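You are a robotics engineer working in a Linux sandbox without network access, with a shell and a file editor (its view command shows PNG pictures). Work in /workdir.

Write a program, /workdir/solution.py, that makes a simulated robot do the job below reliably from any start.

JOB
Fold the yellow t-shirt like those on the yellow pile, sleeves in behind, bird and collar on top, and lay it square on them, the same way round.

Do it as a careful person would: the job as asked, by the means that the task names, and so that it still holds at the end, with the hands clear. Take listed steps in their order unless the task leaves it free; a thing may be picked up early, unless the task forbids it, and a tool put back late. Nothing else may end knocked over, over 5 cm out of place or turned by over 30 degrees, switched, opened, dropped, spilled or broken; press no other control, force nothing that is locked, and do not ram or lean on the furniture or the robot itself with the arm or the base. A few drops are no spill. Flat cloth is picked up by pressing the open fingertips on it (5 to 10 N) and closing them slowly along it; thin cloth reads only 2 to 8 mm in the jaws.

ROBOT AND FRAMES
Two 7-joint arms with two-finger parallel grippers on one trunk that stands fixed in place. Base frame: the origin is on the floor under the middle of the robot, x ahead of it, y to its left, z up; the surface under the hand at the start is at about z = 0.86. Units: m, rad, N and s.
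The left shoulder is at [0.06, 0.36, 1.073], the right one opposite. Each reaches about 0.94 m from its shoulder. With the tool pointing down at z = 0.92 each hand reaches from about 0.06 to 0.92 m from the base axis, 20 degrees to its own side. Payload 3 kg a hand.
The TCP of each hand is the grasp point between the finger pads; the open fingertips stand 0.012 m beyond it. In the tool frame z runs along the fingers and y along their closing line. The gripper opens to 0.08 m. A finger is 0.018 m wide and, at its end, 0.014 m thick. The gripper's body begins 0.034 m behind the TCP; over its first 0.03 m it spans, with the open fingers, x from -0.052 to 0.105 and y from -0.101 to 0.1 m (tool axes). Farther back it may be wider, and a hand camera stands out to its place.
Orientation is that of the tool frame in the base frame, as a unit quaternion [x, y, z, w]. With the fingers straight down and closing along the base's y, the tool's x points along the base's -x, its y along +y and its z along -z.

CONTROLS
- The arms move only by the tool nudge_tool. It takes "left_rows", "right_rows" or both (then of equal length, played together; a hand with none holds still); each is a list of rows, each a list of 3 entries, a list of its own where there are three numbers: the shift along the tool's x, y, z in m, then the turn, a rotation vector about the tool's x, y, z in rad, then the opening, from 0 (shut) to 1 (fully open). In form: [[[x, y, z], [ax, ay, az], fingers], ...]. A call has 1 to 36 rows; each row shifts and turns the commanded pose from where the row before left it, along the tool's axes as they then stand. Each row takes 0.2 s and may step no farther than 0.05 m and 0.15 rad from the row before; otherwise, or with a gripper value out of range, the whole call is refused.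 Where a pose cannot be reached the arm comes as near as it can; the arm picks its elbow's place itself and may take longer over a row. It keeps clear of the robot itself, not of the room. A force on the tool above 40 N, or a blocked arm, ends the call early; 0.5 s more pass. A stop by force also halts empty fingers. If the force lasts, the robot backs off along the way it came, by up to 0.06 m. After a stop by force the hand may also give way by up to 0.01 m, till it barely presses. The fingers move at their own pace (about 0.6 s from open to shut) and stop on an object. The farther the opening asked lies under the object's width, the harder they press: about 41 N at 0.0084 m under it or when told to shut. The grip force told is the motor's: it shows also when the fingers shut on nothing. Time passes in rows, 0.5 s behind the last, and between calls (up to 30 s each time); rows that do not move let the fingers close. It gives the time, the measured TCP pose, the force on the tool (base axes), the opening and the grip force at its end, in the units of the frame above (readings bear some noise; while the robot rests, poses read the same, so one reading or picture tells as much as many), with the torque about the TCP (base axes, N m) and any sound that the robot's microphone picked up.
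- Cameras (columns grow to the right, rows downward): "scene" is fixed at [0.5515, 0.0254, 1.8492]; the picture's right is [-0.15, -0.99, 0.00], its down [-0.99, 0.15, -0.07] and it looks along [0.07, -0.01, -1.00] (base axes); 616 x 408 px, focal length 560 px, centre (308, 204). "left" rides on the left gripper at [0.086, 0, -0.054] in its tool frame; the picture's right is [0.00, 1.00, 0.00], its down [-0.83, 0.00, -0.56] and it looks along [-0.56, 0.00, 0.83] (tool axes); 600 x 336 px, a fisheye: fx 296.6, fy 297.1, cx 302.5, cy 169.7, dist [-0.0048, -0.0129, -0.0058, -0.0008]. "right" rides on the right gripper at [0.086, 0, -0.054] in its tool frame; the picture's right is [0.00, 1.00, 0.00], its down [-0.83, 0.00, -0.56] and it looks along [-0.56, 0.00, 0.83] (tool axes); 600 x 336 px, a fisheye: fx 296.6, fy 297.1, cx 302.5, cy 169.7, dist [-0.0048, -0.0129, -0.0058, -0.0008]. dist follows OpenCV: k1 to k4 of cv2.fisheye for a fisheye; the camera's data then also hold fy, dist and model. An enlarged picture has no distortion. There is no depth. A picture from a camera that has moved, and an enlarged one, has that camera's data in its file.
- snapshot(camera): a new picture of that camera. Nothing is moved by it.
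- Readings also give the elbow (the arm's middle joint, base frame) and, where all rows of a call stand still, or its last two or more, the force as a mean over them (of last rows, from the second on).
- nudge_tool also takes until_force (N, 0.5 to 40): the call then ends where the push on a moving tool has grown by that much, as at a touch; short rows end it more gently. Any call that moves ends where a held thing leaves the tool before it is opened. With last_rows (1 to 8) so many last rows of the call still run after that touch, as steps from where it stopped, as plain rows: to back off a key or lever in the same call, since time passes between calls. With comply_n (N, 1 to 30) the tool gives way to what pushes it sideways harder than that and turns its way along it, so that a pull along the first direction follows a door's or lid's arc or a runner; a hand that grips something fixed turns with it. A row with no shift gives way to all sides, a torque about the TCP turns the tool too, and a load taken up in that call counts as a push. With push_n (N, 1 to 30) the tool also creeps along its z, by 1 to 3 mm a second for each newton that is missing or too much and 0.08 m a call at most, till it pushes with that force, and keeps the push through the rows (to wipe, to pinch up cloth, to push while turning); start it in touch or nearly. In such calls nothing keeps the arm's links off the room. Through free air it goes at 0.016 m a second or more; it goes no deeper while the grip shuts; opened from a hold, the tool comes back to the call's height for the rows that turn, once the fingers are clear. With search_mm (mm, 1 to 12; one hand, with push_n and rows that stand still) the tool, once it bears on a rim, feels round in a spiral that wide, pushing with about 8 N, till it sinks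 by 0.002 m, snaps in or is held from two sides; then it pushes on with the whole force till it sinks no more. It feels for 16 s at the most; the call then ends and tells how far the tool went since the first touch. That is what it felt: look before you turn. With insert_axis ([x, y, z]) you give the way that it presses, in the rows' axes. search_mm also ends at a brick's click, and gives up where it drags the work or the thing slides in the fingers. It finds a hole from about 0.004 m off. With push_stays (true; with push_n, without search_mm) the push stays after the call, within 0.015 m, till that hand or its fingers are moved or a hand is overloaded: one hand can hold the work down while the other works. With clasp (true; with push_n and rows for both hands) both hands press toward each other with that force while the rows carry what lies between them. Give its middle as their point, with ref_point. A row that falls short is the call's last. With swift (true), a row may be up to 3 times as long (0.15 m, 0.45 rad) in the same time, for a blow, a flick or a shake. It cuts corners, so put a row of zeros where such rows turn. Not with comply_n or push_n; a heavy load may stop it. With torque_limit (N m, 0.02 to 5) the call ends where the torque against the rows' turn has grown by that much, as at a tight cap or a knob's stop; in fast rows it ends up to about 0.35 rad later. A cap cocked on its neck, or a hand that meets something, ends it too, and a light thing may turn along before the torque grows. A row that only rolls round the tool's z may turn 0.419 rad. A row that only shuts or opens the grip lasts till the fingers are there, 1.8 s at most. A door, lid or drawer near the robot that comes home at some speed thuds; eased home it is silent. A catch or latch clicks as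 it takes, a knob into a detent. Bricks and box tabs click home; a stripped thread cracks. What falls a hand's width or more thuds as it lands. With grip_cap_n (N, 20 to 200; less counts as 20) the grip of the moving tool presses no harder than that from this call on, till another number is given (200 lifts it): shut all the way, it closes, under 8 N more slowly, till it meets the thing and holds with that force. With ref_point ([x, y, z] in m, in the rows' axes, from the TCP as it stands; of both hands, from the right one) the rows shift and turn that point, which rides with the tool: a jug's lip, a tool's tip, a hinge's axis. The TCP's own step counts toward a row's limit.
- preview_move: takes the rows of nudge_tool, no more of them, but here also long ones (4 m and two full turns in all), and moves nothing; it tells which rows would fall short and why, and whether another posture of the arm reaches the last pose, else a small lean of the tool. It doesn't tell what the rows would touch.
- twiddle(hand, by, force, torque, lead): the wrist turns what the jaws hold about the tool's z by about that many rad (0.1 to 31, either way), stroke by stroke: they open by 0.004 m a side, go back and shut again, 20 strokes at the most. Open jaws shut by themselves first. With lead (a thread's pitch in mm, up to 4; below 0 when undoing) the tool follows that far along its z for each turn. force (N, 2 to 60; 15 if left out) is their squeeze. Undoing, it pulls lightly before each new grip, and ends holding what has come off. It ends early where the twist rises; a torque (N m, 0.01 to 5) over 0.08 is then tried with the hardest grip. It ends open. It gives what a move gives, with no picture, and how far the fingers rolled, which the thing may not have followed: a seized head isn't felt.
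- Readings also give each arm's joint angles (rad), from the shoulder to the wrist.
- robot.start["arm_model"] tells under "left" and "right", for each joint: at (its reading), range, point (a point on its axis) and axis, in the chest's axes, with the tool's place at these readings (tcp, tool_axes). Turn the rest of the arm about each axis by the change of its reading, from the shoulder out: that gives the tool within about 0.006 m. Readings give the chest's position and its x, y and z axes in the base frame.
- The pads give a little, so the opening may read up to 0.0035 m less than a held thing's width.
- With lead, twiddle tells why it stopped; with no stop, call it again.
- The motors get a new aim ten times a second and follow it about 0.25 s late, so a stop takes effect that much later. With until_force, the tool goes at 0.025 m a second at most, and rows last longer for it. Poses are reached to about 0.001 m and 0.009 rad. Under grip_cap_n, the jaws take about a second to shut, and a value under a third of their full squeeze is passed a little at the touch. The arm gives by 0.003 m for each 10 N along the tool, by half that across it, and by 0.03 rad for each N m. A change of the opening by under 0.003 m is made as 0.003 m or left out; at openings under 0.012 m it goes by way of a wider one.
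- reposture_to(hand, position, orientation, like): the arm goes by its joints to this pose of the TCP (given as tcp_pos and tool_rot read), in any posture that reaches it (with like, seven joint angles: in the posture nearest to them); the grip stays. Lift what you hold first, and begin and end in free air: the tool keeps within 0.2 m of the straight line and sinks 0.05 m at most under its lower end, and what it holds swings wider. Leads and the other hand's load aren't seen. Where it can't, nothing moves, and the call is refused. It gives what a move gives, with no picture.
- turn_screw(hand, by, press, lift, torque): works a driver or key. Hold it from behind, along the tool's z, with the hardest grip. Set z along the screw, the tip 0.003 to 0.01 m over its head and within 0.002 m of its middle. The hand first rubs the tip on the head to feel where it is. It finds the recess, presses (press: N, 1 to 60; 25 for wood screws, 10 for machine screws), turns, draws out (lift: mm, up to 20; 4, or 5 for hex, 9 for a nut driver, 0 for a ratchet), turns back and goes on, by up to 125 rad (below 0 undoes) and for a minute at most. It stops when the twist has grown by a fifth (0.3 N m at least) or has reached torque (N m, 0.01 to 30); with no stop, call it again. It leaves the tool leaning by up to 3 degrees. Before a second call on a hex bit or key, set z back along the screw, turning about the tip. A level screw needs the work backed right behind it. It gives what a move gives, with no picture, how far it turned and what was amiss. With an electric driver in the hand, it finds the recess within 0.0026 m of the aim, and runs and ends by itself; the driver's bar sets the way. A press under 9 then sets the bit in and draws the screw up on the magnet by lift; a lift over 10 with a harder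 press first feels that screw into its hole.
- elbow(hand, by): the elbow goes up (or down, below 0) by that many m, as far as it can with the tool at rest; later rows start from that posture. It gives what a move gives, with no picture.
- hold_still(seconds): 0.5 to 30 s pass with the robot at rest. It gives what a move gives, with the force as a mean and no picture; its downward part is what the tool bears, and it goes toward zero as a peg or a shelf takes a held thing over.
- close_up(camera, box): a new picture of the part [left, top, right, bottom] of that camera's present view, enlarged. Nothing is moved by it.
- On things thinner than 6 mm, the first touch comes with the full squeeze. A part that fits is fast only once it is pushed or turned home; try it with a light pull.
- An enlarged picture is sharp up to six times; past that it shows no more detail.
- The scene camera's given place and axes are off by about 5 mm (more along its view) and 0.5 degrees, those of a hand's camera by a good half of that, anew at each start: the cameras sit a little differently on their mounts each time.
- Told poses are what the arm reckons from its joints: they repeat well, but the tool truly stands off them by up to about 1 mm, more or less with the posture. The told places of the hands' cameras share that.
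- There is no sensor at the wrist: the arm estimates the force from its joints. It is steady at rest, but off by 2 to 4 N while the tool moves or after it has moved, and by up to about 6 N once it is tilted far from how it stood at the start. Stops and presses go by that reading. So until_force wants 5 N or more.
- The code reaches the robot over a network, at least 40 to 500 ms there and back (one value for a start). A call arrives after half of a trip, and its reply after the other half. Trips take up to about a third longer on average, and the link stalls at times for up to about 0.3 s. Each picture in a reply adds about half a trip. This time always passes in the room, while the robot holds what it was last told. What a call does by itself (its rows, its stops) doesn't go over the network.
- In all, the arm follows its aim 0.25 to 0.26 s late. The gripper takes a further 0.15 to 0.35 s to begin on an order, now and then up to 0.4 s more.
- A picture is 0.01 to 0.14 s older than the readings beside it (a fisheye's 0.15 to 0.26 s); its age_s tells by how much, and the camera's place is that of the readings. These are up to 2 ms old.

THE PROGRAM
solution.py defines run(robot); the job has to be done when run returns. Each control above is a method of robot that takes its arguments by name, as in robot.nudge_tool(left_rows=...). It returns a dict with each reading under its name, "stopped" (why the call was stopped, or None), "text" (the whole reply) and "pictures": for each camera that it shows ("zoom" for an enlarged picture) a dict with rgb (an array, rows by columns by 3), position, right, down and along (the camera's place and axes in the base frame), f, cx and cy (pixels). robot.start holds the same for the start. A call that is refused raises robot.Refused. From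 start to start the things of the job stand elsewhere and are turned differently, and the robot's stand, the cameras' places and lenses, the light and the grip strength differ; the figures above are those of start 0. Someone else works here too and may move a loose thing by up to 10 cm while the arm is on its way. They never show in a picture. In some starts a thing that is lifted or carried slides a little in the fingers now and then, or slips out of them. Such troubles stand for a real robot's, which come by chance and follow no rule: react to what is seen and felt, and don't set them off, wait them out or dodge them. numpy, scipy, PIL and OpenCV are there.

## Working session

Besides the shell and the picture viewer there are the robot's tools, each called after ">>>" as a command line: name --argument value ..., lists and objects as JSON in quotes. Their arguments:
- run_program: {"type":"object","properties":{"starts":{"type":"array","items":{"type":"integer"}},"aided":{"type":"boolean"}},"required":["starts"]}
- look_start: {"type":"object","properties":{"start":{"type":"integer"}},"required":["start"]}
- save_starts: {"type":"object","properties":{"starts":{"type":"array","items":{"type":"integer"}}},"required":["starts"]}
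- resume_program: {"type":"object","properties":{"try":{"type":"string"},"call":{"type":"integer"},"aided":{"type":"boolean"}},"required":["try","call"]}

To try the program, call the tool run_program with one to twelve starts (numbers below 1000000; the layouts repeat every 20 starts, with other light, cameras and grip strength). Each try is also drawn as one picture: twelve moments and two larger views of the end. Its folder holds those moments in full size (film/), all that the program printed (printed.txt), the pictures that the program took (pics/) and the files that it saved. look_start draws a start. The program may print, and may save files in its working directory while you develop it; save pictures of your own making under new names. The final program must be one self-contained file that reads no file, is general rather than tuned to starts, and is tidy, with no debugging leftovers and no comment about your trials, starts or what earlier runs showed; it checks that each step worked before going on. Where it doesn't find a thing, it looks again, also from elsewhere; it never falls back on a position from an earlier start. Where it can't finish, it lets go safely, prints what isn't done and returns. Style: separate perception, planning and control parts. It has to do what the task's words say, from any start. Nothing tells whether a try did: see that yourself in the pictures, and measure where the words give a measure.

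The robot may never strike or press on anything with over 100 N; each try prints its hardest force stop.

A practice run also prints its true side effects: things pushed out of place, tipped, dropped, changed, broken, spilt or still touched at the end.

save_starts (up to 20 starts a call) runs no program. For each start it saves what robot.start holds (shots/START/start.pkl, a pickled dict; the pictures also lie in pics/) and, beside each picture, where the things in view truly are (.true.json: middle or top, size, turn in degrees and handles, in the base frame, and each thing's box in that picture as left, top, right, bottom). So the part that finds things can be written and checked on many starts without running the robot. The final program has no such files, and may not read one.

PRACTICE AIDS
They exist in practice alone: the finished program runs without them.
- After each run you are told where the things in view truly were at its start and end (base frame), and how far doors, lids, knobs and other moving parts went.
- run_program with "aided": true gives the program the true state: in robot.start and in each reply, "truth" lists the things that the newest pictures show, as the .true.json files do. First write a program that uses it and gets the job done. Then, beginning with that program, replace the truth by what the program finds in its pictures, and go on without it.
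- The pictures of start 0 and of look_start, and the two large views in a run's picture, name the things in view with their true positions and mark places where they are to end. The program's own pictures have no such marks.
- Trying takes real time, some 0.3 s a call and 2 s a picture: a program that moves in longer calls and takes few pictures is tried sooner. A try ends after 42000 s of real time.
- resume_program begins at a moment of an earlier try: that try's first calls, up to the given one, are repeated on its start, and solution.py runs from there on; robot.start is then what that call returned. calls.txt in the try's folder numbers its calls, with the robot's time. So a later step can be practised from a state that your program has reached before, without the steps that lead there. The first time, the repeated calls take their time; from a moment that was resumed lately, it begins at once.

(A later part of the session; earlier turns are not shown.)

>>> run_program --starts '[240,241,242,243,246,247,248,250,251,252,254,259]'

```text
start 240: the program ran to its end; ended at 223 s after 135 calls; force stops 0; side effects: none; picture: runs/029_start240/film.png
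truly, at the start (base frame, m): yellow t-shirt middle [0.642, -0.18, 0.862], its own corners (two of the hem, then the upper outer ends) [[0.484, -0.018, 0.862], [0.441, -0.284, 0.865], [0.696, -0.401, 0.863], [0.762, 0.012, 0.863]], the middle of its top edge [0.801, -0.206, 0.862], 100% lying open; folded yellow t-shirt middle [0.587, 0.285, 0.898], turned -109.0 degrees; folded yellow t-shirt middle [0.596, 0.279, 0.878], turned -111.0 degrees; shirt pile board middle [0.599, 0.286, 0.881], turned -110.0 degrees; separated paint bottle middle [0.88, 0.25, 0.908], turned 90.0 degrees; separated paint bottle middle [0.88, 0.18, 0.908], turned 90.0 degrees; blunt pencil middle [0.851, 0.35, 0.864], turned -84.0 degrees; blunt pencil middle [0.851, 0.39, 0.864], turned -87.0 degrees; blunt pencil middle [0.851, 0.43, 0.864], turned -90.0 degrees
truly, at the end (base frame, m): yellow t-shirt middle [0.577, 0.286, 0.921], its own corners (two of the hem, then the upper outer ends) [[0.682, 0.305, 0.92], [0.645, 0.22, 0.918], [0.616, 0.293, 0.93], [0.606, 0.259, 0.921]], the middle of its top edge [0.659, 0.261, 0.923], 28% lying open; folded yellow t-shirt middle [0.588, 0.285, 0.898], turned -109.0 degrees; folded yellow t-shirt middle [0.596, 0.279, 0.878], turned -111.0 degrees; shirt pile board middle [0.599, 0.286, 0.881], turned -110.0 degrees; separated paint bottle middle [0.88, 0.25, 0.908], turned 90.0 degrees; blunt pencil middle [0.851, 0.35, 0.864], turned -84.0 degrees; separated paint bottle middle [0.88, 0.18, 0.908], turned 90.0 degrees; blunt pencil middle [0.851, 0.39, 0.864], turned -87.0 degrees; blunt pencil middle [0.851, 0.43, 0.864], turned -90.0 degrees; airbrush colour cup middle [0.88, 0.07, 0.876], turned 90.0 degrees
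truly, parts that move: paint shaker switch turns from 0 (shut) to 36 (open) degrees: -0 at the start, -0 to -0 on the way, -0 at the end; ultrasonic run key slides from 0 (shut) to 4 (open) mm: -0 at the start, -0 to -0 on the way, -0 at the end; paint shaker cup turns from 0 (shut) to 360 (open) degrees: -0 at the start, -0 to -0 on the way, -0 at the end; painting bench top far left drawer slides from 0 (shut) to 601 (open) mm: 0 at the start, 0 to 0 on the way, 0 at the end; shavings drawer slides from 0 (shut) to 78 (open) mm: 0 at the start, 0 to 0 on the way, 0 at the end; painting bench bottom far left drawer slides from 0 (shut) to 601 (open) mm: 0 at the start, 0 to 0 on the way, 0 at the end
Done: the shirt lies folded on the pile.

start 241: the program ran to its end; ended at 238 s after 135 calls; force stops 0; side effects: none; picture: runs/029_start241/film.png
truly, at the start (base frame, m): yellow t-shirt middle [0.635, -0.18, 0.862], its own corners (two of the hem, then the upper outer ends) [[0.819, -0.312, 0.862], [0.816, -0.043, 0.865], [0.545, 0.028, 0.863], [0.55, -0.39, 0.863]], the middle of its top edge [0.474, -0.182, 0.862], 100% lying open; folded yellow t-shirt middle [0.59, 0.332, 0.898], turned -85.0 degrees; folded yellow t-shirt middle [0.6, 0.338, 0.878], turned -88.0 degrees; shirt pile board middle [0.6, 0.337, 0.881], turned -86.0 degrees; airbrush colour cup middle [0.88, 0.01, 0.876], turned 90.0 degrees; separated paint bottle middle [0.88, 0.25, 0.908], turned 90.0 degrees
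truly, at the end (base frame, m): yellow t-shirt middle [0.581, 0.331, 0.92], its own corners (two of the hem, then the upper outer ends) [[0.652, 0.367, 0.92], [0.653, 0.318, 0.919], [0.628, 0.352, 0.923], [0.636, 0.317, 0.923]], the middle of its top edge [0.675, 0.329, 0.91], 30% lying open; folded yellow t-shirt middle [0.591, 0.332, 0.898], turned -85.0 degrees; folded yellow t-shirt middle [0.6, 0.338, 0.878], turned -88.0 degrees; shirt pile board middle [0.6, 0.337, 0.881], turned -86.0 degrees; blunt pencil middle [0.851, 0.35, 0.864], turned -84.0 degrees; separated paint bottle middle [0.88, 0.25, 0.908], turned 90.0 degrees; blunt pencil middle [0.851, 0.39, 0.864], turned -87.0 degrees; blunt pencil middle [0.851, 0.43, 0.864], turned -90.0 degrees; separated paint bottle middle [0.88, 0.18, 0.908], turned 90.0 degrees; airbrush colour cup middle [0.88, 0.07, 0.876], turned 90.0 degrees
truly, parts that move: ultrasonic run key slides from 0 (shut) to 4 (open) mm: -0 at the start, -0 to -0 on the way, -0 at the end; paint shaker switch turns from 0 (shut) to 36 (open) degrees: -0 at the start, -0 to -0 on the way, -0 at the end; paint shaker cup turns from 0 (shut) to 360 (open) degrees: -0 at the start, -0 to -0 on the way, -0 at the end; shavings drawer slides from 0 (shut) to 78 (open) mm: 0 at the start, 0 to 0 on the way, 0 at the end
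Done: the shirt lies folded on the pile.

start 242: the program ran to its end; ended at 224 s after 136 calls; force stops 0; side effects: none; picture: runs/029_start242/film.png
truly, at the start (base frame, m): yellow t-shirt middle [0.642, -0.18, 0.862], its own corners (two of the hem, then the upper outer ends) [[0.462, -0.042, 0.862], [0.458, -0.312, 0.865], [0.727, -0.391, 0.863], [0.733, 0.028, 0.863]], the middle of its top edge [0.803, -0.183, 0.862], 100% lying open; folded yellow t-shirt middle [0.588, 0.3, 0.898], turned -66.0 degrees; folded yellow t-shirt middle [0.593, 0.312, 0.878], turned -69.0 degrees; shirt pile board middle [0.595, 0.308, 0.881], turned -67.0 degrees
truly, at the end (base frame, m): yellow t-shirt middle [0.577, 0.3, 0.921], its own corners (two of the hem, then the upper outer ends) [[0.641, 0.362, 0.915], [0.665, 0.31, 0.921], [0.594, 0.337, 0.922], [0.609, 0.31, 0.92]], the middle of its top edge [0.659, 0.332, 0.922], 29% lying open; folded yellow t-shirt middle [0.588, 0.3, 0.898], turned -66.0 degrees; folded yellow t-shirt middle [0.593, 0.312, 0.878], turned -69.0 degrees; shirt pile board middle [0.595, 0.308, 0.881], turned -67.0 degrees; separated paint bottle middle [0.88, 0.25, 0.908], turned 90.0 degrees; blunt pencil middle [0.851, 0.35, 0.864], turned -84.0 degrees; blunt pencil middle [0.851, 0.39, 0.864], turned -87.0 degrees; separated paint bottle middle [0.88, 0.18, 0.908], turned 90.0 degrees; blunt pencil middle [0.851, 0.43, 0.864], turned -90.0 degrees; airbrush colour cup middle [0.88, 0.07, 0.876], turned 90.0 degrees
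truly, parts that move: paint shaker switch turns from 0 (shut) to 36 (open) degrees: -0 at the start, -0 to -0 on the way, -0 at the end; ultrasonic run key slides from 0 (shut) to 4 (open) mm: -0 at the start, -0 to -0 on the way, -0 at the end; paint shaker cup turns from 0 (shut) to 360 (open) degrees: -0 at the start, -0 to -0 on the way, -0 at the end; painting bench top left drawer slides from 0 (shut) to 601 (open) mm: 0 at the start, 0 to 0 on the way, 0 at the end; painting bench bottom left drawer slides from 0 (shut) to 601 (open) mm: 0 at the start, 0 to 0 on the way, 0 at the end; painting bench top far left drawer slides from 0 (shut) to 601 (open) mm: 0 at the start, 0 to 0 on the way, 0 at the end; painting bench bottom far left drawer slides from 0 (shut) to 601 (open) mm: 0 at the start, 0 to 0 on the way, 0 at the end; shavings drawer slides from 0 (shut) to 78 (open) mm: 0 at the start, 0 to 0 on the way, 0 at the end
Done: the shirt lies folded on the pile.

start 243: the program ran to its end; ended at 229 s after 134 calls; force stops 0; side effects: none; picture: runs/029_start243/film.png
truly, at the start (base frame, m): yellow t-shirt middle [0.642, -0.18, 0.862], its own corners (two of the hem, then the upper outer ends) [[0.452, -0.056, 0.862], [0.469, -0.325, 0.865], [0.743, -0.383, 0.863], [0.717, 0.034, 0.863]], the middle of its top edge [0.803, -0.17, 0.862], 100% lying open; folded yellow t-shirt middle [0.591, 0.313, 0.898], turned -102.0 degrees; folded yellow t-shirt middle [0.599, 0.307, 0.878], turned -104.0 degrees; shirt pile board middle [0.602, 0.316, 0.881], turned -103.0 degrees
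truly, at the end (base frame, m): yellow t-shirt middle [0.58, 0.317, 0.921], its own corners (two of the hem, then the upper outer ends) [[0.668, 0.324, 0.916], [0.657, 0.269, 0.917], [0.61, 0.332, 0.926], [0.609, 0.275, 0.923]], the middle of its top edge [0.665, 0.301, 0.919], 26% lying open; folded yellow t-shirt middle [0.591, 0.313, 0.898], turned -102.0 degrees; folded yellow t-shirt middle [0.599, 0.307, 0.878], turned -104.0 degrees; shirt pile board middle [0.602, 0.316, 0.881], turned -103.0 degrees; separated paint bottle middle [0.88, 0.25, 0.908], turned 90.0 degrees; blunt pencil middle [0.851, 0.35, 0.864], turned -84.0 degrees; blunt pencil middle [0.851, 0.39, 0.864], turned -87.0 degrees; separated paint bottle middle [0.88, 0.18, 0.908], turned 90.0 degrees; blunt pencil middle [0.851, 0.43, 0.864], turned -90.0 degrees; airbrush colour cup middle [0.88, 0.07, 0.876], turned 90.0 degrees
truly, parts that move: paint shaker switch turns from 0 (shut) to 36 (open) degrees: -0 at the start, -0 to -0 on the way, -0 at the end; ultrasonic run key slides from 0 (shut) to 4 (open) mm: -0 at the start, -0 to -0 on the way, -0 at the end; paint shaker cup turns from 0 (shut) to 360 (open) degrees: -0 at the start, -0 to -0 on the way, -0 at the end; painting bench top left drawer slides from 0 (shut) to 601 (open) mm: 0 at the start, 0 to 0 on the way, 0 at the end; painting bench bottom left drawer slides from 0 (shut) to 601 (open) mm: 0 at the start, 0 to 0 on the way, 0 at the end; painting bench top far left drawer slides from 0 (shut) to 601 (open) mm: 0 at the start, 0 to 0 on the way, 0 at the end; painting bench bottom far left drawer slides from 0 (shut) to 601 (open) mm: 0 at the start, 0 to 0 on the way, 0 at the end; shavings drawer slides from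 0 (shut) to 78 (open) mm: 0 at the start, 0 to 0 on the way, 0 at the end
Done: the shirt lies folded on the pile.

start 246: the program ran to its end; ended at 223 s after 134 calls; force stops 0; side effects: none; picture: runs/029_start246/film.png
truly, at the start (base frame, m): yellow t-shirt middle [0.635, -0.179, 0.862], its own corners (two of the hem, then the upper outer ends) [[0.802, -0.333, 0.862], [0.831, -0.065, 0.865], [0.57, 0.038, 0.863], [0.525, -0.378, 0.863]], the middle of its top edge [0.475, -0.162, 0.862], 100% lying open; folded yellow t-shirt middle [0.578, 0.256, 0.898], turned -98.0 degrees; folded yellow t-shirt middle [0.586, 0.251, 0.878], turned -101.0 degrees; shirt pile board middle [0.589, 0.259, 0.881], turned -100.0 degrees
truly, at the end (base frame, m): yellow t-shirt middle [0.568, 0.257, 0.919], its own corners (two of the hem, then the upper outer ends) [[0.655, 0.288, 0.917], [0.644, 0.201, 0.918], [0.609, 0.245, 0.914], [0.597, 0.234, 0.923]], the middle of its top edge [0.652, 0.241, 0.913], 29% lying open; folded yellow t-shirt middle [0.578, 0.256, 0.898], turned -98.0 degrees; folded yellow t-shirt middle [0.586, 0.251, 0.878], turned -101.0 degrees; shirt pile board middle [0.589, 0.259, 0.881], turned -100.0 degrees; separated paint bottle middle [0.88, 0.25, 0.908], turned 90.0 degrees; separated paint bottle middle [0.88, 0.18, 0.908], turned 90.0 degrees; blunt pencil middle [0.851, 0.35, 0.864], turned -84.0 degrees; blunt pencil middle [0.851, 0.39, 0.864], turned -87.0 degrees; blunt pencil middle [0.851, 0.43, 0.864], turned -90.0 degrees; airbrush colour cup middle [0.88, 0.07, 0.876], turned 90.0 degrees; airbrush colour cup middle [0.88, 0.01, 0.876], turned 90.0 degrees; paint shaker switch middle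 [0.988, 0.174, 0.886], turned to -0.0 degrees (shut 0.0, open 36.0)
truly, parts that move: paint shaker switch turns from 0 (shut) to 36 (open) degrees: -0 at the start, -0 to -0 on the way, -0 at the end; ultrasonic run key slides from 0 (shut) to 4 (open) mm: -0 at the start, -0 to -0 on the way, -0 at the end; painting bench top far left drawer slides from 0 (shut) to 601 (open) mm: 0 at the start, 0 to 0 on the way, 0 at the end; paint shaker cup turns from 0 (shut) to 360 (open) degrees: -0 at the start, -0 to -0 on the way, -0 at the end; painting bench bottom far left drawer slides from 0 (shut) to 601 (open) mm: 0 at the start, 0 to 0 on the way, 0 at the end
Done: the shirt lies folded on the pile.

start 247: the program ran to its end; ended at 261 s after 134 calls; force stops 0; side effects: none; picture: runs/029_start247/film.png
truly, at the start (base frame, m): yellow t-shirt middle [0.642, -0.18, 0.862], its own corners (two of the hem, then the upper outer ends) [[0.482, -0.02, 0.862], [0.442, -0.286, 0.865], [0.698, -0.4, 0.863], [0.76, 0.014, 0.863]], the middle of its top edge [0.801, -0.204, 0.862], 100% lying open; folded yellow t-shirt middle [0.583, 0.246, 0.898], turned -73.0 degrees; folded yellow t-shirt middle [0.591, 0.258, 0.878], turned -76.0 degrees; shirt pile board middle [0.592, 0.254, 0.881], turned -75.0 degrees; airbrush colour cup middle [0.88, 0.01, 0.876], turned 90.0 degrees
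truly, at the end (base frame, m): yellow t-shirt middle [0.571, 0.247, 0.921], its own corners (two of the hem, then the upper outer ends) [[0.645, 0.31, 0.918], [0.657, 0.253, 0.928], [0.591, 0.28, 0.922], [0.609, 0.215, 0.922]], the middle of its top edge [0.655, 0.266, 0.921], 27% lying open; folded yellow t-shirt middle [0.584, 0.246, 0.898], turned -73.0 degrees; folded yellow t-shirt middle [0.591, 0.258, 0.878], turned -76.0 degrees; shirt pile board middle [0.592, 0.254, 0.881], turned -75.0 degrees; separated paint bottle middle [0.88, 0.25, 0.908], turned 90.0 degrees; separated paint bottle middle [0.88, 0.18, 0.908], turned 90.0 degrees; blunt pencil middle [0.851, 0.35, 0.864], turned -84.0 degrees; blunt pencil middle [0.851, 0.39, 0.864], turned -87.0 degrees; blunt pencil middle [0.851, 0.43, 0.864], turned -90.0 degrees; airbrush colour cup middle [0.88, 0.07, 0.876], turned 90.0 degrees; airbrush colour cup middle [0.88, 0.01, 0.876], turned 90.0 degrees
truly, parts that move: paint shaker switch turns from 0 (shut) to 36 (open) degrees: -0 at the start, -0 to -0 on the way, -0 at the end; ultrasonic run key slides from 0 (shut) to 4 (open) mm: -0 at the start, -0 to -0 on the way, -0 at the end; paint shaker cup turns from 0 (shut) to 360 (open) degrees: -0 at the start, -0 to -0 on the way, -0 at the end; painting bench top far left drawer slides from 0 (shut) to 601 (open) mm: 0 at the start, 0 to 0 on the way, 0 at the end; painting bench bottom far left drawer slides from 0 (shut) to 601 (open) mm: 0 at the start, 0 to 0 on the way, 0 at the end
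Done: the shirt lies folded on the pile.

start 248: the program ran to its end; ended at 283 s after 134 calls; force stops 0; side effects: none; picture: runs/029_start248/film.png
truly, at the start (base frame, m): yellow t-shirt middle [0.635, -0.179, 0.862], its own corners (two of the hem, then the upper outer ends) [[0.793, -0.342, 0.862], [0.837, -0.076, 0.865], [0.583, 0.041, 0.863], [0.514, -0.371, 0.863]], the middle of its top edge [0.476, -0.153, 0.862], 100% lying open; folded yellow t-shirt middle [0.598, 0.319, 0.898], turned -80.0 degrees; folded yellow t-shirt middle [0.607, 0.33, 0.878], turned -83.0 degrees; shirt pile board middle [0.608, 0.326, 0.881], turned -81.0 degrees
truly, at the end (base frame, m): yellow t-shirt middle [0.589, 0.32, 0.92], its own corners (two of the hem, then the upper outer ends) [[0.661, 0.371, 0.915], [0.663, 0.303, 0.925], [0.634, 0.33, 0.915], [0.629, 0.326, 0.935]], the middle of its top edge [0.676, 0.335, 0.91], 30% lying open; folded yellow t-shirt middle [0.598, 0.32, 0.898], turned -80.0 degrees; folded yellow t-shirt middle [0.607, 0.33, 0.878], turned -83.0 degrees; shirt pile board middle [0.608, 0.326, 0.881], turned -81.0 degrees; separated paint bottle middle [0.88, 0.25, 0.908], turned 90.0 degrees; blunt pencil middle [0.851, 0.35, 0.864], turned -84.0 degrees; blunt pencil middle [0.851, 0.39, 0.864], turned -87.0 degrees; blunt pencil middle [0.851, 0.43, 0.864], turned -90.0 degrees; separated paint bottle middle [0.88, 0.18, 0.908], turned 90.0 degrees; airbrush colour cup middle [0.88, 0.07, 0.876], turned 90.0 degrees
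truly, parts that move: paint shaker switch turns from 0 (shut) to 36 (open) degrees: -0 at the start, -0 to -0 on the way, -0 at the end; ultrasonic run key slides from 0 (shut) to 4 (open) mm: -0 at the start, -0 to -0 on the way, -0 at the end; paint shaker cup turns from 0 (shut) to 360 (open) degrees: -0 at the start, -0 to -0 on the way, -0 at the end; shavings drawer slides from 0 (shut) to 78 (open) mm: 0 at the start, 0 to 0 on the way, 0 at the end
Done: the shirt lies folded on the pile.

start 250: the program ran to its end; ended at 248 s after 134 calls; force stops 0; side effects: none; picture: runs/029_start250/film.png
truly, at the start (base frame, m): yellow t-shirt middle [0.642, -0.18, 0.862], its own corners (two of the hem, then the upper outer ends) [[0.47, -0.032, 0.862], [0.451, -0.301, 0.865], [0.714, -0.395, 0.863], [0.745, 0.022, 0.863]], the middle of its top edge [0.803, -0.192, 0.862], 100% lying open; folded yellow t-shirt middle [0.552, 0.231, 0.898], turned -89.0 degrees; folded yellow t-shirt middle [0.56, 0.233, 0.878], turned -92.0 degrees; shirt pile board middle [0.563, 0.236, 0.881], turned -91.0 degrees
truly, at the end (base frame, m): yellow t-shirt middle [0.542, 0.232, 0.92], its own corners (two of the hem, then the upper outer ends) [[0.623, 0.278, 0.917], [0.625, 0.198, 0.916], [0.584, 0.253, 0.923], [0.574, 0.208, 0.917]], the middle of its top edge [0.63, 0.231, 0.914], 29% lying open; folded yellow t-shirt middle [0.554, 0.231, 0.898], turned -88.0 degrees; folded yellow t-shirt middle [0.562, 0.234, 0.878], turned -91.0 degrees; shirt pile board middle [0.564, 0.236, 0.881], turned -90.0 degrees; separated paint bottle middle [0.88, 0.25, 0.908], turned 90.0 degrees; separated paint bottle middle [0.88, 0.18, 0.908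], turned 90.0 degrees; blunt pencil middle [0.851, 0.35, 0.864], turned -84.0 degrees; blunt pencil middle [0.851, 0.39, 0.864], turned -87.0 degrees; airbrush colour cup middle [0.88, 0.07, 0.876], turned 90.0 degrees; blunt pencil middle [0.851, 0.43, 0.864], turned -90.0 degrees; airbrush colour cup middle [0.88, 0.01, 0.876], turned 90.0 degrees
truly, parts that move: ultrasonic run key slides from 0 (shut) to 4 (open) mm: -0 at the start, -0 to -0 on the way, -0 at the end; paint shaker switch turns from 0 (shut) to 36 (open) degrees: -0 at the start, -0 to -0 on the way, -0 at the end; paint shaker cup turns from 0 (shut) to 360 (open) degrees: -0 at the start, -0 to -0 on the way, -0 at the end; painting bench top far left drawer slides from 0 (shut) to 601 (open) mm: 0 at the start, 0 to 0 on the way, 0 at the end; painting bench bottom far left drawer slides from 0 (shut) to 601 (open) mm: 0 at the start, 0 to 0 on the way, 0 at the end
Done: the shirt lies folded on the pile.

start 251: the program ran to its end; ended at 258 s after 134 calls; force stops 0; side effects: none; picture: runs/029_start251/film.png
truly, at the start (base frame, m): yellow t-shirt middle [0.635, -0.18, 0.862], its own corners (two of the hem, then the upper outer ends) [[0.815, -0.317, 0.862], [0.819, -0.048, 0.865], [0.551, 0.031, 0.863], [0.544, -0.387, 0.863]], the middle of its top edge [0.474, -0.177, 0.862], 100% lying open; folded yellow t-shirt middle [0.546, 0.288, 0.898], turned -80.0 degrees; folded yellow t-shirt middle [0.555, 0.298, 0.878], turned -83.0 degrees; shirt pile board middle [0.556, 0.294, 0.881], turned -81.0 degrees
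truly, at the end (base frame, m): yellow t-shirt middle [0.536, 0.289, 0.921], its own corners (two of the hem, then the upper outer ends) [[0.604, 0.326, 0.926], [0.612, 0.275, 0.922], [0.57, 0.305, 0.923], [0.585, 0.279, 0.925]], the middle of its top edge [0.615, 0.301, 0.91], 29% lying open; folded yellow t-shirt middle [0.547, 0.288, 0.898], turned -80.0 degrees; folded yellow t-shirt middle [0.555, 0.298, 0.878], turned -83.0 degrees; shirt pile board middle [0.556, 0.294, 0.881], turned -81.0 degrees; separated paint bottle middle [0.88, 0.25, 0.908], turned 90.0 degrees; blunt pencil middle [0.851, 0.35, 0.864], turned -84.0 degrees; separated paint bottle middle [0.88, 0.18, 0.908], turned 90.0 degrees; blunt pencil middle [0.851, 0.39, 0.864], turned -87.0 degrees; blunt pencil middle [0.851, 0.43, 0.864], turned -90.0 degrees; airbrush colour cup middle [0.88, 0.07, 0.876], turned 90.0 degrees
truly, parts that move: ultrasonic run key slides from 0 (shut) to 4 (open) mm: -0 at the start, -0 to -0 on the way, -0 at the end; paint shaker switch turns from 0 (shut) to 36 (open) degrees: -0 at the start, -0 to -0 on the way, -0 at the end; painting bench top far left drawer slides from 0 (shut) to 601 (open) mm: 0 at the start, 0 to 0 on the way, 0 at the end; paint shaker cup turns from 0 (shut) to 360 (open) degrees: -0 at the start, -0 to -0 on the way, -0 at the end; painting bench bottom far left drawer slides from 0 (shut) to 601 (open) mm: 0 at the start, 0 to 0 on the way, 0 at the end
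Done: the shirt lies folded on the pile.

start 252: the program ran to its end; ended at 277 s after 134 calls; force stops 0; side effects: none; picture: runs/029_start252/film.png
truly, at the start (base frame, m): yellow t-shirt middle [0.635, -0.18, 0.862], its own corners (two of the hem, then the upper outer ends) [[0.835, -0.287, 0.862], [0.795, -0.02, 0.865], [0.517, 0.014, 0.863], [0.579, -0.4, 0.863]], the middle of its top edge [0.476, -0.204, 0.862], 100% lying open; folded yellow t-shirt middle [0.582, 0.321, 0.898], turned -82.0 degrees; folded yellow t-shirt middle [0.591, 0.33, 0.878], turned -84.0 degrees; shirt pile board middle [0.592, 0.327, 0.881], turned -83.0 degrees; separated paint bottle middle [0.88, 0.25, 0.908], turned 90.0 degrees; blunt pencil middle [0.851, 0.35, 0.864], turned -84.0 degrees; blunt pencil middle [0.851, 0.39, 0.864], turned -87.0 degrees; separated paint bottle middle [0.88, 0.18, 0.908], turned 90.0 degrees; blunt pencil middle [0.851, 0.43, 0.864], turned -90.0 degrees
truly, at the end (base frame, m): yellow t-shirt middle [0.575, 0.322, 0.92], its own corners (two of the hem, then the upper outer ends) [[0.647, 0.373, 0.919], [0.66, 0.27, 0.915], [0.605, 0.344, 0.916], [0.635, 0.331, 0.916]], the middle of its top edge [0.662, 0.324, 0.91], 29% lying open; folded yellow t-shirt middle [0.583, 0.321, 0.898], turned -82.0 degrees; folded yellow t-shirt middle [0.592, 0.33, 0.878], turned -84.0 degrees; shirt pile board middle [0.592, 0.327, 0.881], turned -83.0 degrees; blunt pencil middle [0.851, 0.35, 0.864], turned -84.0 degrees; separated paint bottle middle [0.88, 0.25, 0.908], turned 90.0 degrees; blunt pencil middle [0.851, 0.39, 0.864], turned -87.0 degrees; blunt pencil middle [0.851, 0.43, 0.864], turned -90.0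 degrees; separated paint bottle middle [0.88, 0.18, 0.908], turned 90.0 degrees; airbrush colour cup middle [0.88, 0.07, 0.876], turned 90.0 degrees
truly, parts that move: ultrasonic run key slides from 0 (shut) to 4 (open) mm: -0 at the start, -0 to -0 on the way, -0 at the end; paint shaker switch turns from 0 (shut) to 36 (open) degrees: -0 at the start, -0 to -0 on the way, -0 at the end; paint shaker cup turns from 0 (shut) to 360 (open) degrees: -0 at the start, -0 to -0 on the way, -0 at the end; painting bench top left drawer slides from 0 (shut) to 601 (open) mm: 0 at the start, 0 to 0 on the way, 0 at the end; painting bench top far left drawer slides from 0 (shut) to 601 (open) mm: 0 at the start, 0 to 0 on the way, 0 at the end; painting bench bottom far left drawer slides from 0 (shut) to 601 (open) mm: 0 at the start, 0 to 0 on the way, 0 at the end; shavings drawer slides from 0 (shut) to 78 (open) mm: 0 at the start, 0 to 0 on the way, 0 at the end
Done: the shirt lies folded on the pile.

start 254: the program ran to its end; ended at 234 s after 135 calls; force stops 0; side effects: none; picture: runs/029_start254/film.png
truly, at the start (base frame, m): yellow t-shirt middle [0.635, -0.18, 0.862], its own corners (two of the hem, then the upper outer ends) [[0.809, -0.325, 0.862], [0.825, -0.057, 0.865], [0.56, 0.034, 0.863], [0.535, -0.383, 0.863]], the middle of its top edge [0.474, -0.17, 0.862], 100% lying open; folded yellow t-shirt middle [0.582, 0.301, 0.898], turned -99.0 degrees; folded yellow t-shirt middle [0.59, 0.296, 0.878], turned -102.0 degrees; shirt pile board middle [0.593, 0.305, 0.881], turned -100.0 degrees; separated paint bottle middle [0.88, 0.25, 0.908], turned 90.0 degrees; separated paint bottle middle [0.88, 0.18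, 0.908], turned 90.0 degrees
truly, at the end (base frame, m): yellow t-shirt middle [0.577, 0.301, 0.92], its own corners (two of the hem, then the upper outer ends) [[0.658, 0.325, 0.916], [0.645, 0.255, 0.916], [0.625, 0.306, 0.919], [0.627, 0.268, 0.923]], the middle of its top edge [0.662, 0.283, 0.91], 30% lying open; folded yellow t-shirt middle [0.582, 0.301, 0.898], turned -99.0 degrees; folded yellow t-shirt middle [0.59, 0.296, 0.878], turned -102.0 degrees; shirt pile board middle [0.593, 0.305, 0.881], turned -100.0 degrees; separated paint bottle middle [0.88, 0.25, 0.908], turned 90.0 degrees; blunt pencil middle [0.851, 0.35, 0.864], turned -84.0 degrees; blunt pencil middle [0.851, 0.39, 0.864], turned -87.0 degrees; separated paint bottle middle [0.88, 0.18, 0.908], turned 90.0 degrees; blunt pencil middle [0.851, 0.43, 0.864], turned -90.0 degrees; airbrush colour cup middle [0.88, 0.07, 0.876], turned 90.0 degrees
truly, parts that move: paint shaker switch turns from 0 (shut) to 36 (open) degrees: -0 at the start, -0 to -0 on the way, -0 at the end; ultrasonic run key slides from 0 (shut) to 4 (open) mm: -0 at the start, -0 to -0 on the way, -0 at the end; paint shaker cup turns from 0 (shut) to 360 (open) degrees: -0 at the start, -0 to -0 on the way, -0 at the end; painting bench top far left drawer slides from 0 (shut) to 601 (open) mm: 0 at the start, 0 to 0 on the way, 0 at the end; shavings drawer slides from 0 (shut) to 78 (open) mm: 0 at the start, 0 to 0 on the way, 0 at the end; painting bench bottom far left drawer slides from 0 (shut) to 601 (open) mm: 0 at the start, 0 to 0 on the way, 0 at the end
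Done: the shirt lies folded on the pile.

start 259: the program ran to its end; ended at 232 s after 134 calls; force stops 0; side effects: none; picture: runs/029_start259/film.png
truly, at the start (base frame, m): yellow t-shirt middle [0.642, -0.18, 0.862], its own corners (two of the hem, then the upper outer ends) [[0.45, -0.06, 0.862], [0.472, -0.328, 0.865], [0.747, -0.381, 0.863], [0.713, 0.036, 0.863]], the middle of its top edge [0.803, -0.167, 0.862], 100% lying open; folded yellow t-shirt middle [0.581, 0.275, 0.898], turned -87.0 degrees; folded yellow t-shirt middle [0.59, 0.28, 0.878], turned -90.0 degrees; shirt pile board middle [0.591, 0.28, 0.881], turned -88.0 degrees; separated paint bottle middle [0.88, 0.25, 0.908], turned 90.0 degrees; separated paint bottle middle [0.88, 0.18, 0.908], turned 90.0 degrees; blunt pencil middle [0.851, 0.35, 0.864], turned -84.0 degrees; blunt pencil middle [0.851, 0.39, 0.864], turned -87.0 degrees; blunt pencil middle [0.851, 0.43, 0.864], turned -90.0 degrees
truly, at the end (base frame, m): yellow t-shirt middle [0.569, 0.274, 0.922], its own corners (two of the hem, then the upper outer ends) [[0.643, 0.294, 0.927], [0.656, 0.243, 0.92], [0.594, 0.298, 0.931], [0.608, 0.268, 0.914]], the middle of its top edge [0.659, 0.267, 0.918], 28% lying open; folded yellow t-shirt middle [0.581, 0.275, 0.898], turned -87.0 degrees; folded yellow t-shirt middle [0.59, 0.28, 0.878], turned -90.0 degrees; shirt pile board middle [0.591, 0.28, 0.881], turned -88.0 degrees; separated paint bottle middle [0.88, 0.25, 0.908], turned 90.0 degrees; separated paint bottle middle [0.88, 0.18, 0.908], turned 90.0 degrees; blunt pencil middle [0.851, 0.35, 0.864], turned -84.0 degrees; blunt pencil middle [0.851, 0.39, 0.864],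 turned -87.0 degrees; blunt pencil middle [0.851, 0.43, 0.864], turned -90.0 degrees; airbrush colour cup middle [0.88, 0.07, 0.876], turned 90.0 degrees; airbrush colour cup middle [0.88, 0.01, 0.876], turned 90.0 degrees
truly, parts that move: paint shaker switch turns from 0 (shut) to 36 (open) degrees: -0 at the start, -0 to -0 on the way, -0 at the end; ultrasonic run key slides from 0 (shut) to 4 (open) mm: -0 at the start, -0 to -0 on the way, -0 at the end; painting bench top left drawer slides from 0 (shut) to 601 (open) mm: 0 at the start, 0 to 0 on the way, 0 at the end; painting bench bottom left drawer slides from 0 (shut) to 601 (open) mm: 0 at the start, 0 to 0 on the way, 0 at the end; painting bench top far left drawer slides from 0 (shut) to 601 (open) mm: 0 at the start, 0 to 0 on the way, 0 at the end; painting bench bottom far left drawer slides from 0 (shut) to 601 (open) mm: 0 at the start, 0 to 0 on the way, 0 at the end; paint shaker cup turns from 0 (shut) to 360 (open) degrees: -0 at the start, -0 to -0 on the way, -0 at the end; shavings drawer slides from 0 (shut) to 78 (open) mm: 0 at the start, 0 to 0 on the way, 0 at the end
Done: the shirt lies folded on the pile.
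```

```bash
cd /workdir; python dev/final.py 029; cp /tmp/m.png /tmp/m029.png; python dev/collar.py 029
```

```text
start240 pile 173x158 looks 3 strip [157, 148, 137] | size 182x162 turn -1° over pile (collar,fold,left,right) [-2  5  1  7] beyond own 5 bird [-37  -1] 
      len wid fill side 2-98 widths turn 184 163 87 5 12 151 151 156 161 -1
start241 pile 171x158 looks 3 strip [155, 146, 136] | size 181x168 turn -3° over pile (collar,fold,left,right) [1 5 6 8] beyond own 8 bird [-25  -3] 
      len wid fill side 2-98 widths turn 183 169 84 7 10 148 144 160 169 -3
start242 pile 171x158 looks 3 strip [156, 151, 142] | size 175x160 turn 0° over pile (collar,fold,left,right) [-4  1  4 -1] beyond own 4 bird [-33  -2] 
      len wid fill side 2-98 widths turn 178 162 88 4 10 150 151 154 160 0
start243 pile 172x157 looks 3 strip [149, 137, 130] | size 178x151 turn 2° over pile (collar,fold,left,right) [-3  4  1 -3] beyond own 6 bird [-34   2] 
      len wid fill side 2-98 widths turn 180 152 85 6 11 133 139 145 151 2
start246 pile 172x156 looks 3 strip [159, 152, 150] | size 181x159 turn 2° over pile (collar,fold,left,right) [-2  4  5 -3] beyond own 3 bird [-30  -4] 
      len wid fill side 2-98 widths turn 182 161 88 3 12 153 153 157 158 2
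start247 pile 172x159 looks 3 strip [148, 143, 139] | size 179x150 turn -1° over pile (collar,fold,left,right) [-4  4  4 -3] beyond own 4 bird [-36   1] 
      len wid fill side 2-98 widths turn 181 152 88 4 12 141 144 147 151 -1
start248 pile 172x158 looks 3 strip [158, 157, 149] | size 178x165 turn -1° over pile (collar,fold,left,right) [-1  1  4  5] beyond own 5 bird [-28   1] 
      len wid fill side 2-98 widths turn 180 167 87 5 12 157 153 160 166 -1
start250 pile 172x158 looks 3 strip [157, 154, 139] | size 181x166 turn -2° over pile (collar,fold,left,right) [-1  3  3  5] beyond own 6 bird [-31  -1] 
      len wid fill side 2-98 widths turn 184 168 85 6 14 151 155 157 166 -2
start251 pile 172x159 looks 3 strip [159, 155, 148] | size 174x161 turn -1° over pile (collar,fold,left,right) [-6  2  3  3] beyond own 4 bird [-28   3] 
      len wid fill side 2-98 widths turn 177 163 88 3 13 155 153 159 162 -1
start252 pile 171x158 looks 3 strip [160, 147, 133] | size 183x179 turn 1° over pile (collar,fold,left,right) [ 1  4 14  4] beyond own 12 bird [-26  -2] 
      len wid fill side 2-98 widths turn 185 181 79 13 14 148 146 155 175 1
start254 pile 172x157 looks 3 strip [157, 146, 136] | size 178x171 turn -2° over pile (collar,fold,left,right) [-1  2  2 13] beyond own 10 bird [-23  -4] 
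      len wid fill side 2-98 widths turn 179 173 84 9 12 145 148 159 170 -2
start259 pile 173x159 looks 3 strip [159, 148, 142] | size 182x158 turn -5° over pile (collar,fold,left,right) [-6  7  3  6] beyond own 4 bird [-32   0] 
      len wid fill side 2-98 widths turn 184 159 88 4 12 148 149 154 158 -5
           neck  ds  gap bird | fold l r  mid l r  top l r | centres
029 240  A    1   -1   89   -1   73  -78   72  -82   75  -86   -2   -5   -5
029 241  T   -8    7   88   -3   79  -70   76  -81   82  -85    4   -2   -2
029 242  A   -1   -1   87   -2   78  -72   78  -74   83  -78    3    2    2
029 243  A    3   -4   86    3   67  -65   72  -73   80  -72    1    0    4
029 246  T   -3   -1   82   -4   77  -76   82  -76   81  -76    1    3    3
029 247  A   -1   -1   84    1   76  -64   75  -72   77  -70    6    2    4
029 248  T    3   -2   84    1   79  -77   80  -77   83  -84    1    2    0
029 250  A   -1    0   88   -1   77  -72   76  -79   83  -85    3   -1   -1
029 251  T   -1    1   78    3   79  -75   79  -79   80  -81    2    0    0
029 252  T   -7    5   87   -2   77  -70   78  -72   95  -85    4    3    5
029 254  T   -7    3   85   -4   70  -74   72  -84   80  -91   -2   -6   -6
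029 259  A  -14    2   82    0   78  -72   74  -79   72  -87    3   -3   -8
mean     A   -2   -1   86    0   75  -70   74  -77   78  -80    2   -1   -1  sd neck 5.7
mean     T   -4    2   84   -1   77  -74   78  -78   84  -84    2    0    0  sd neck 3.8
```

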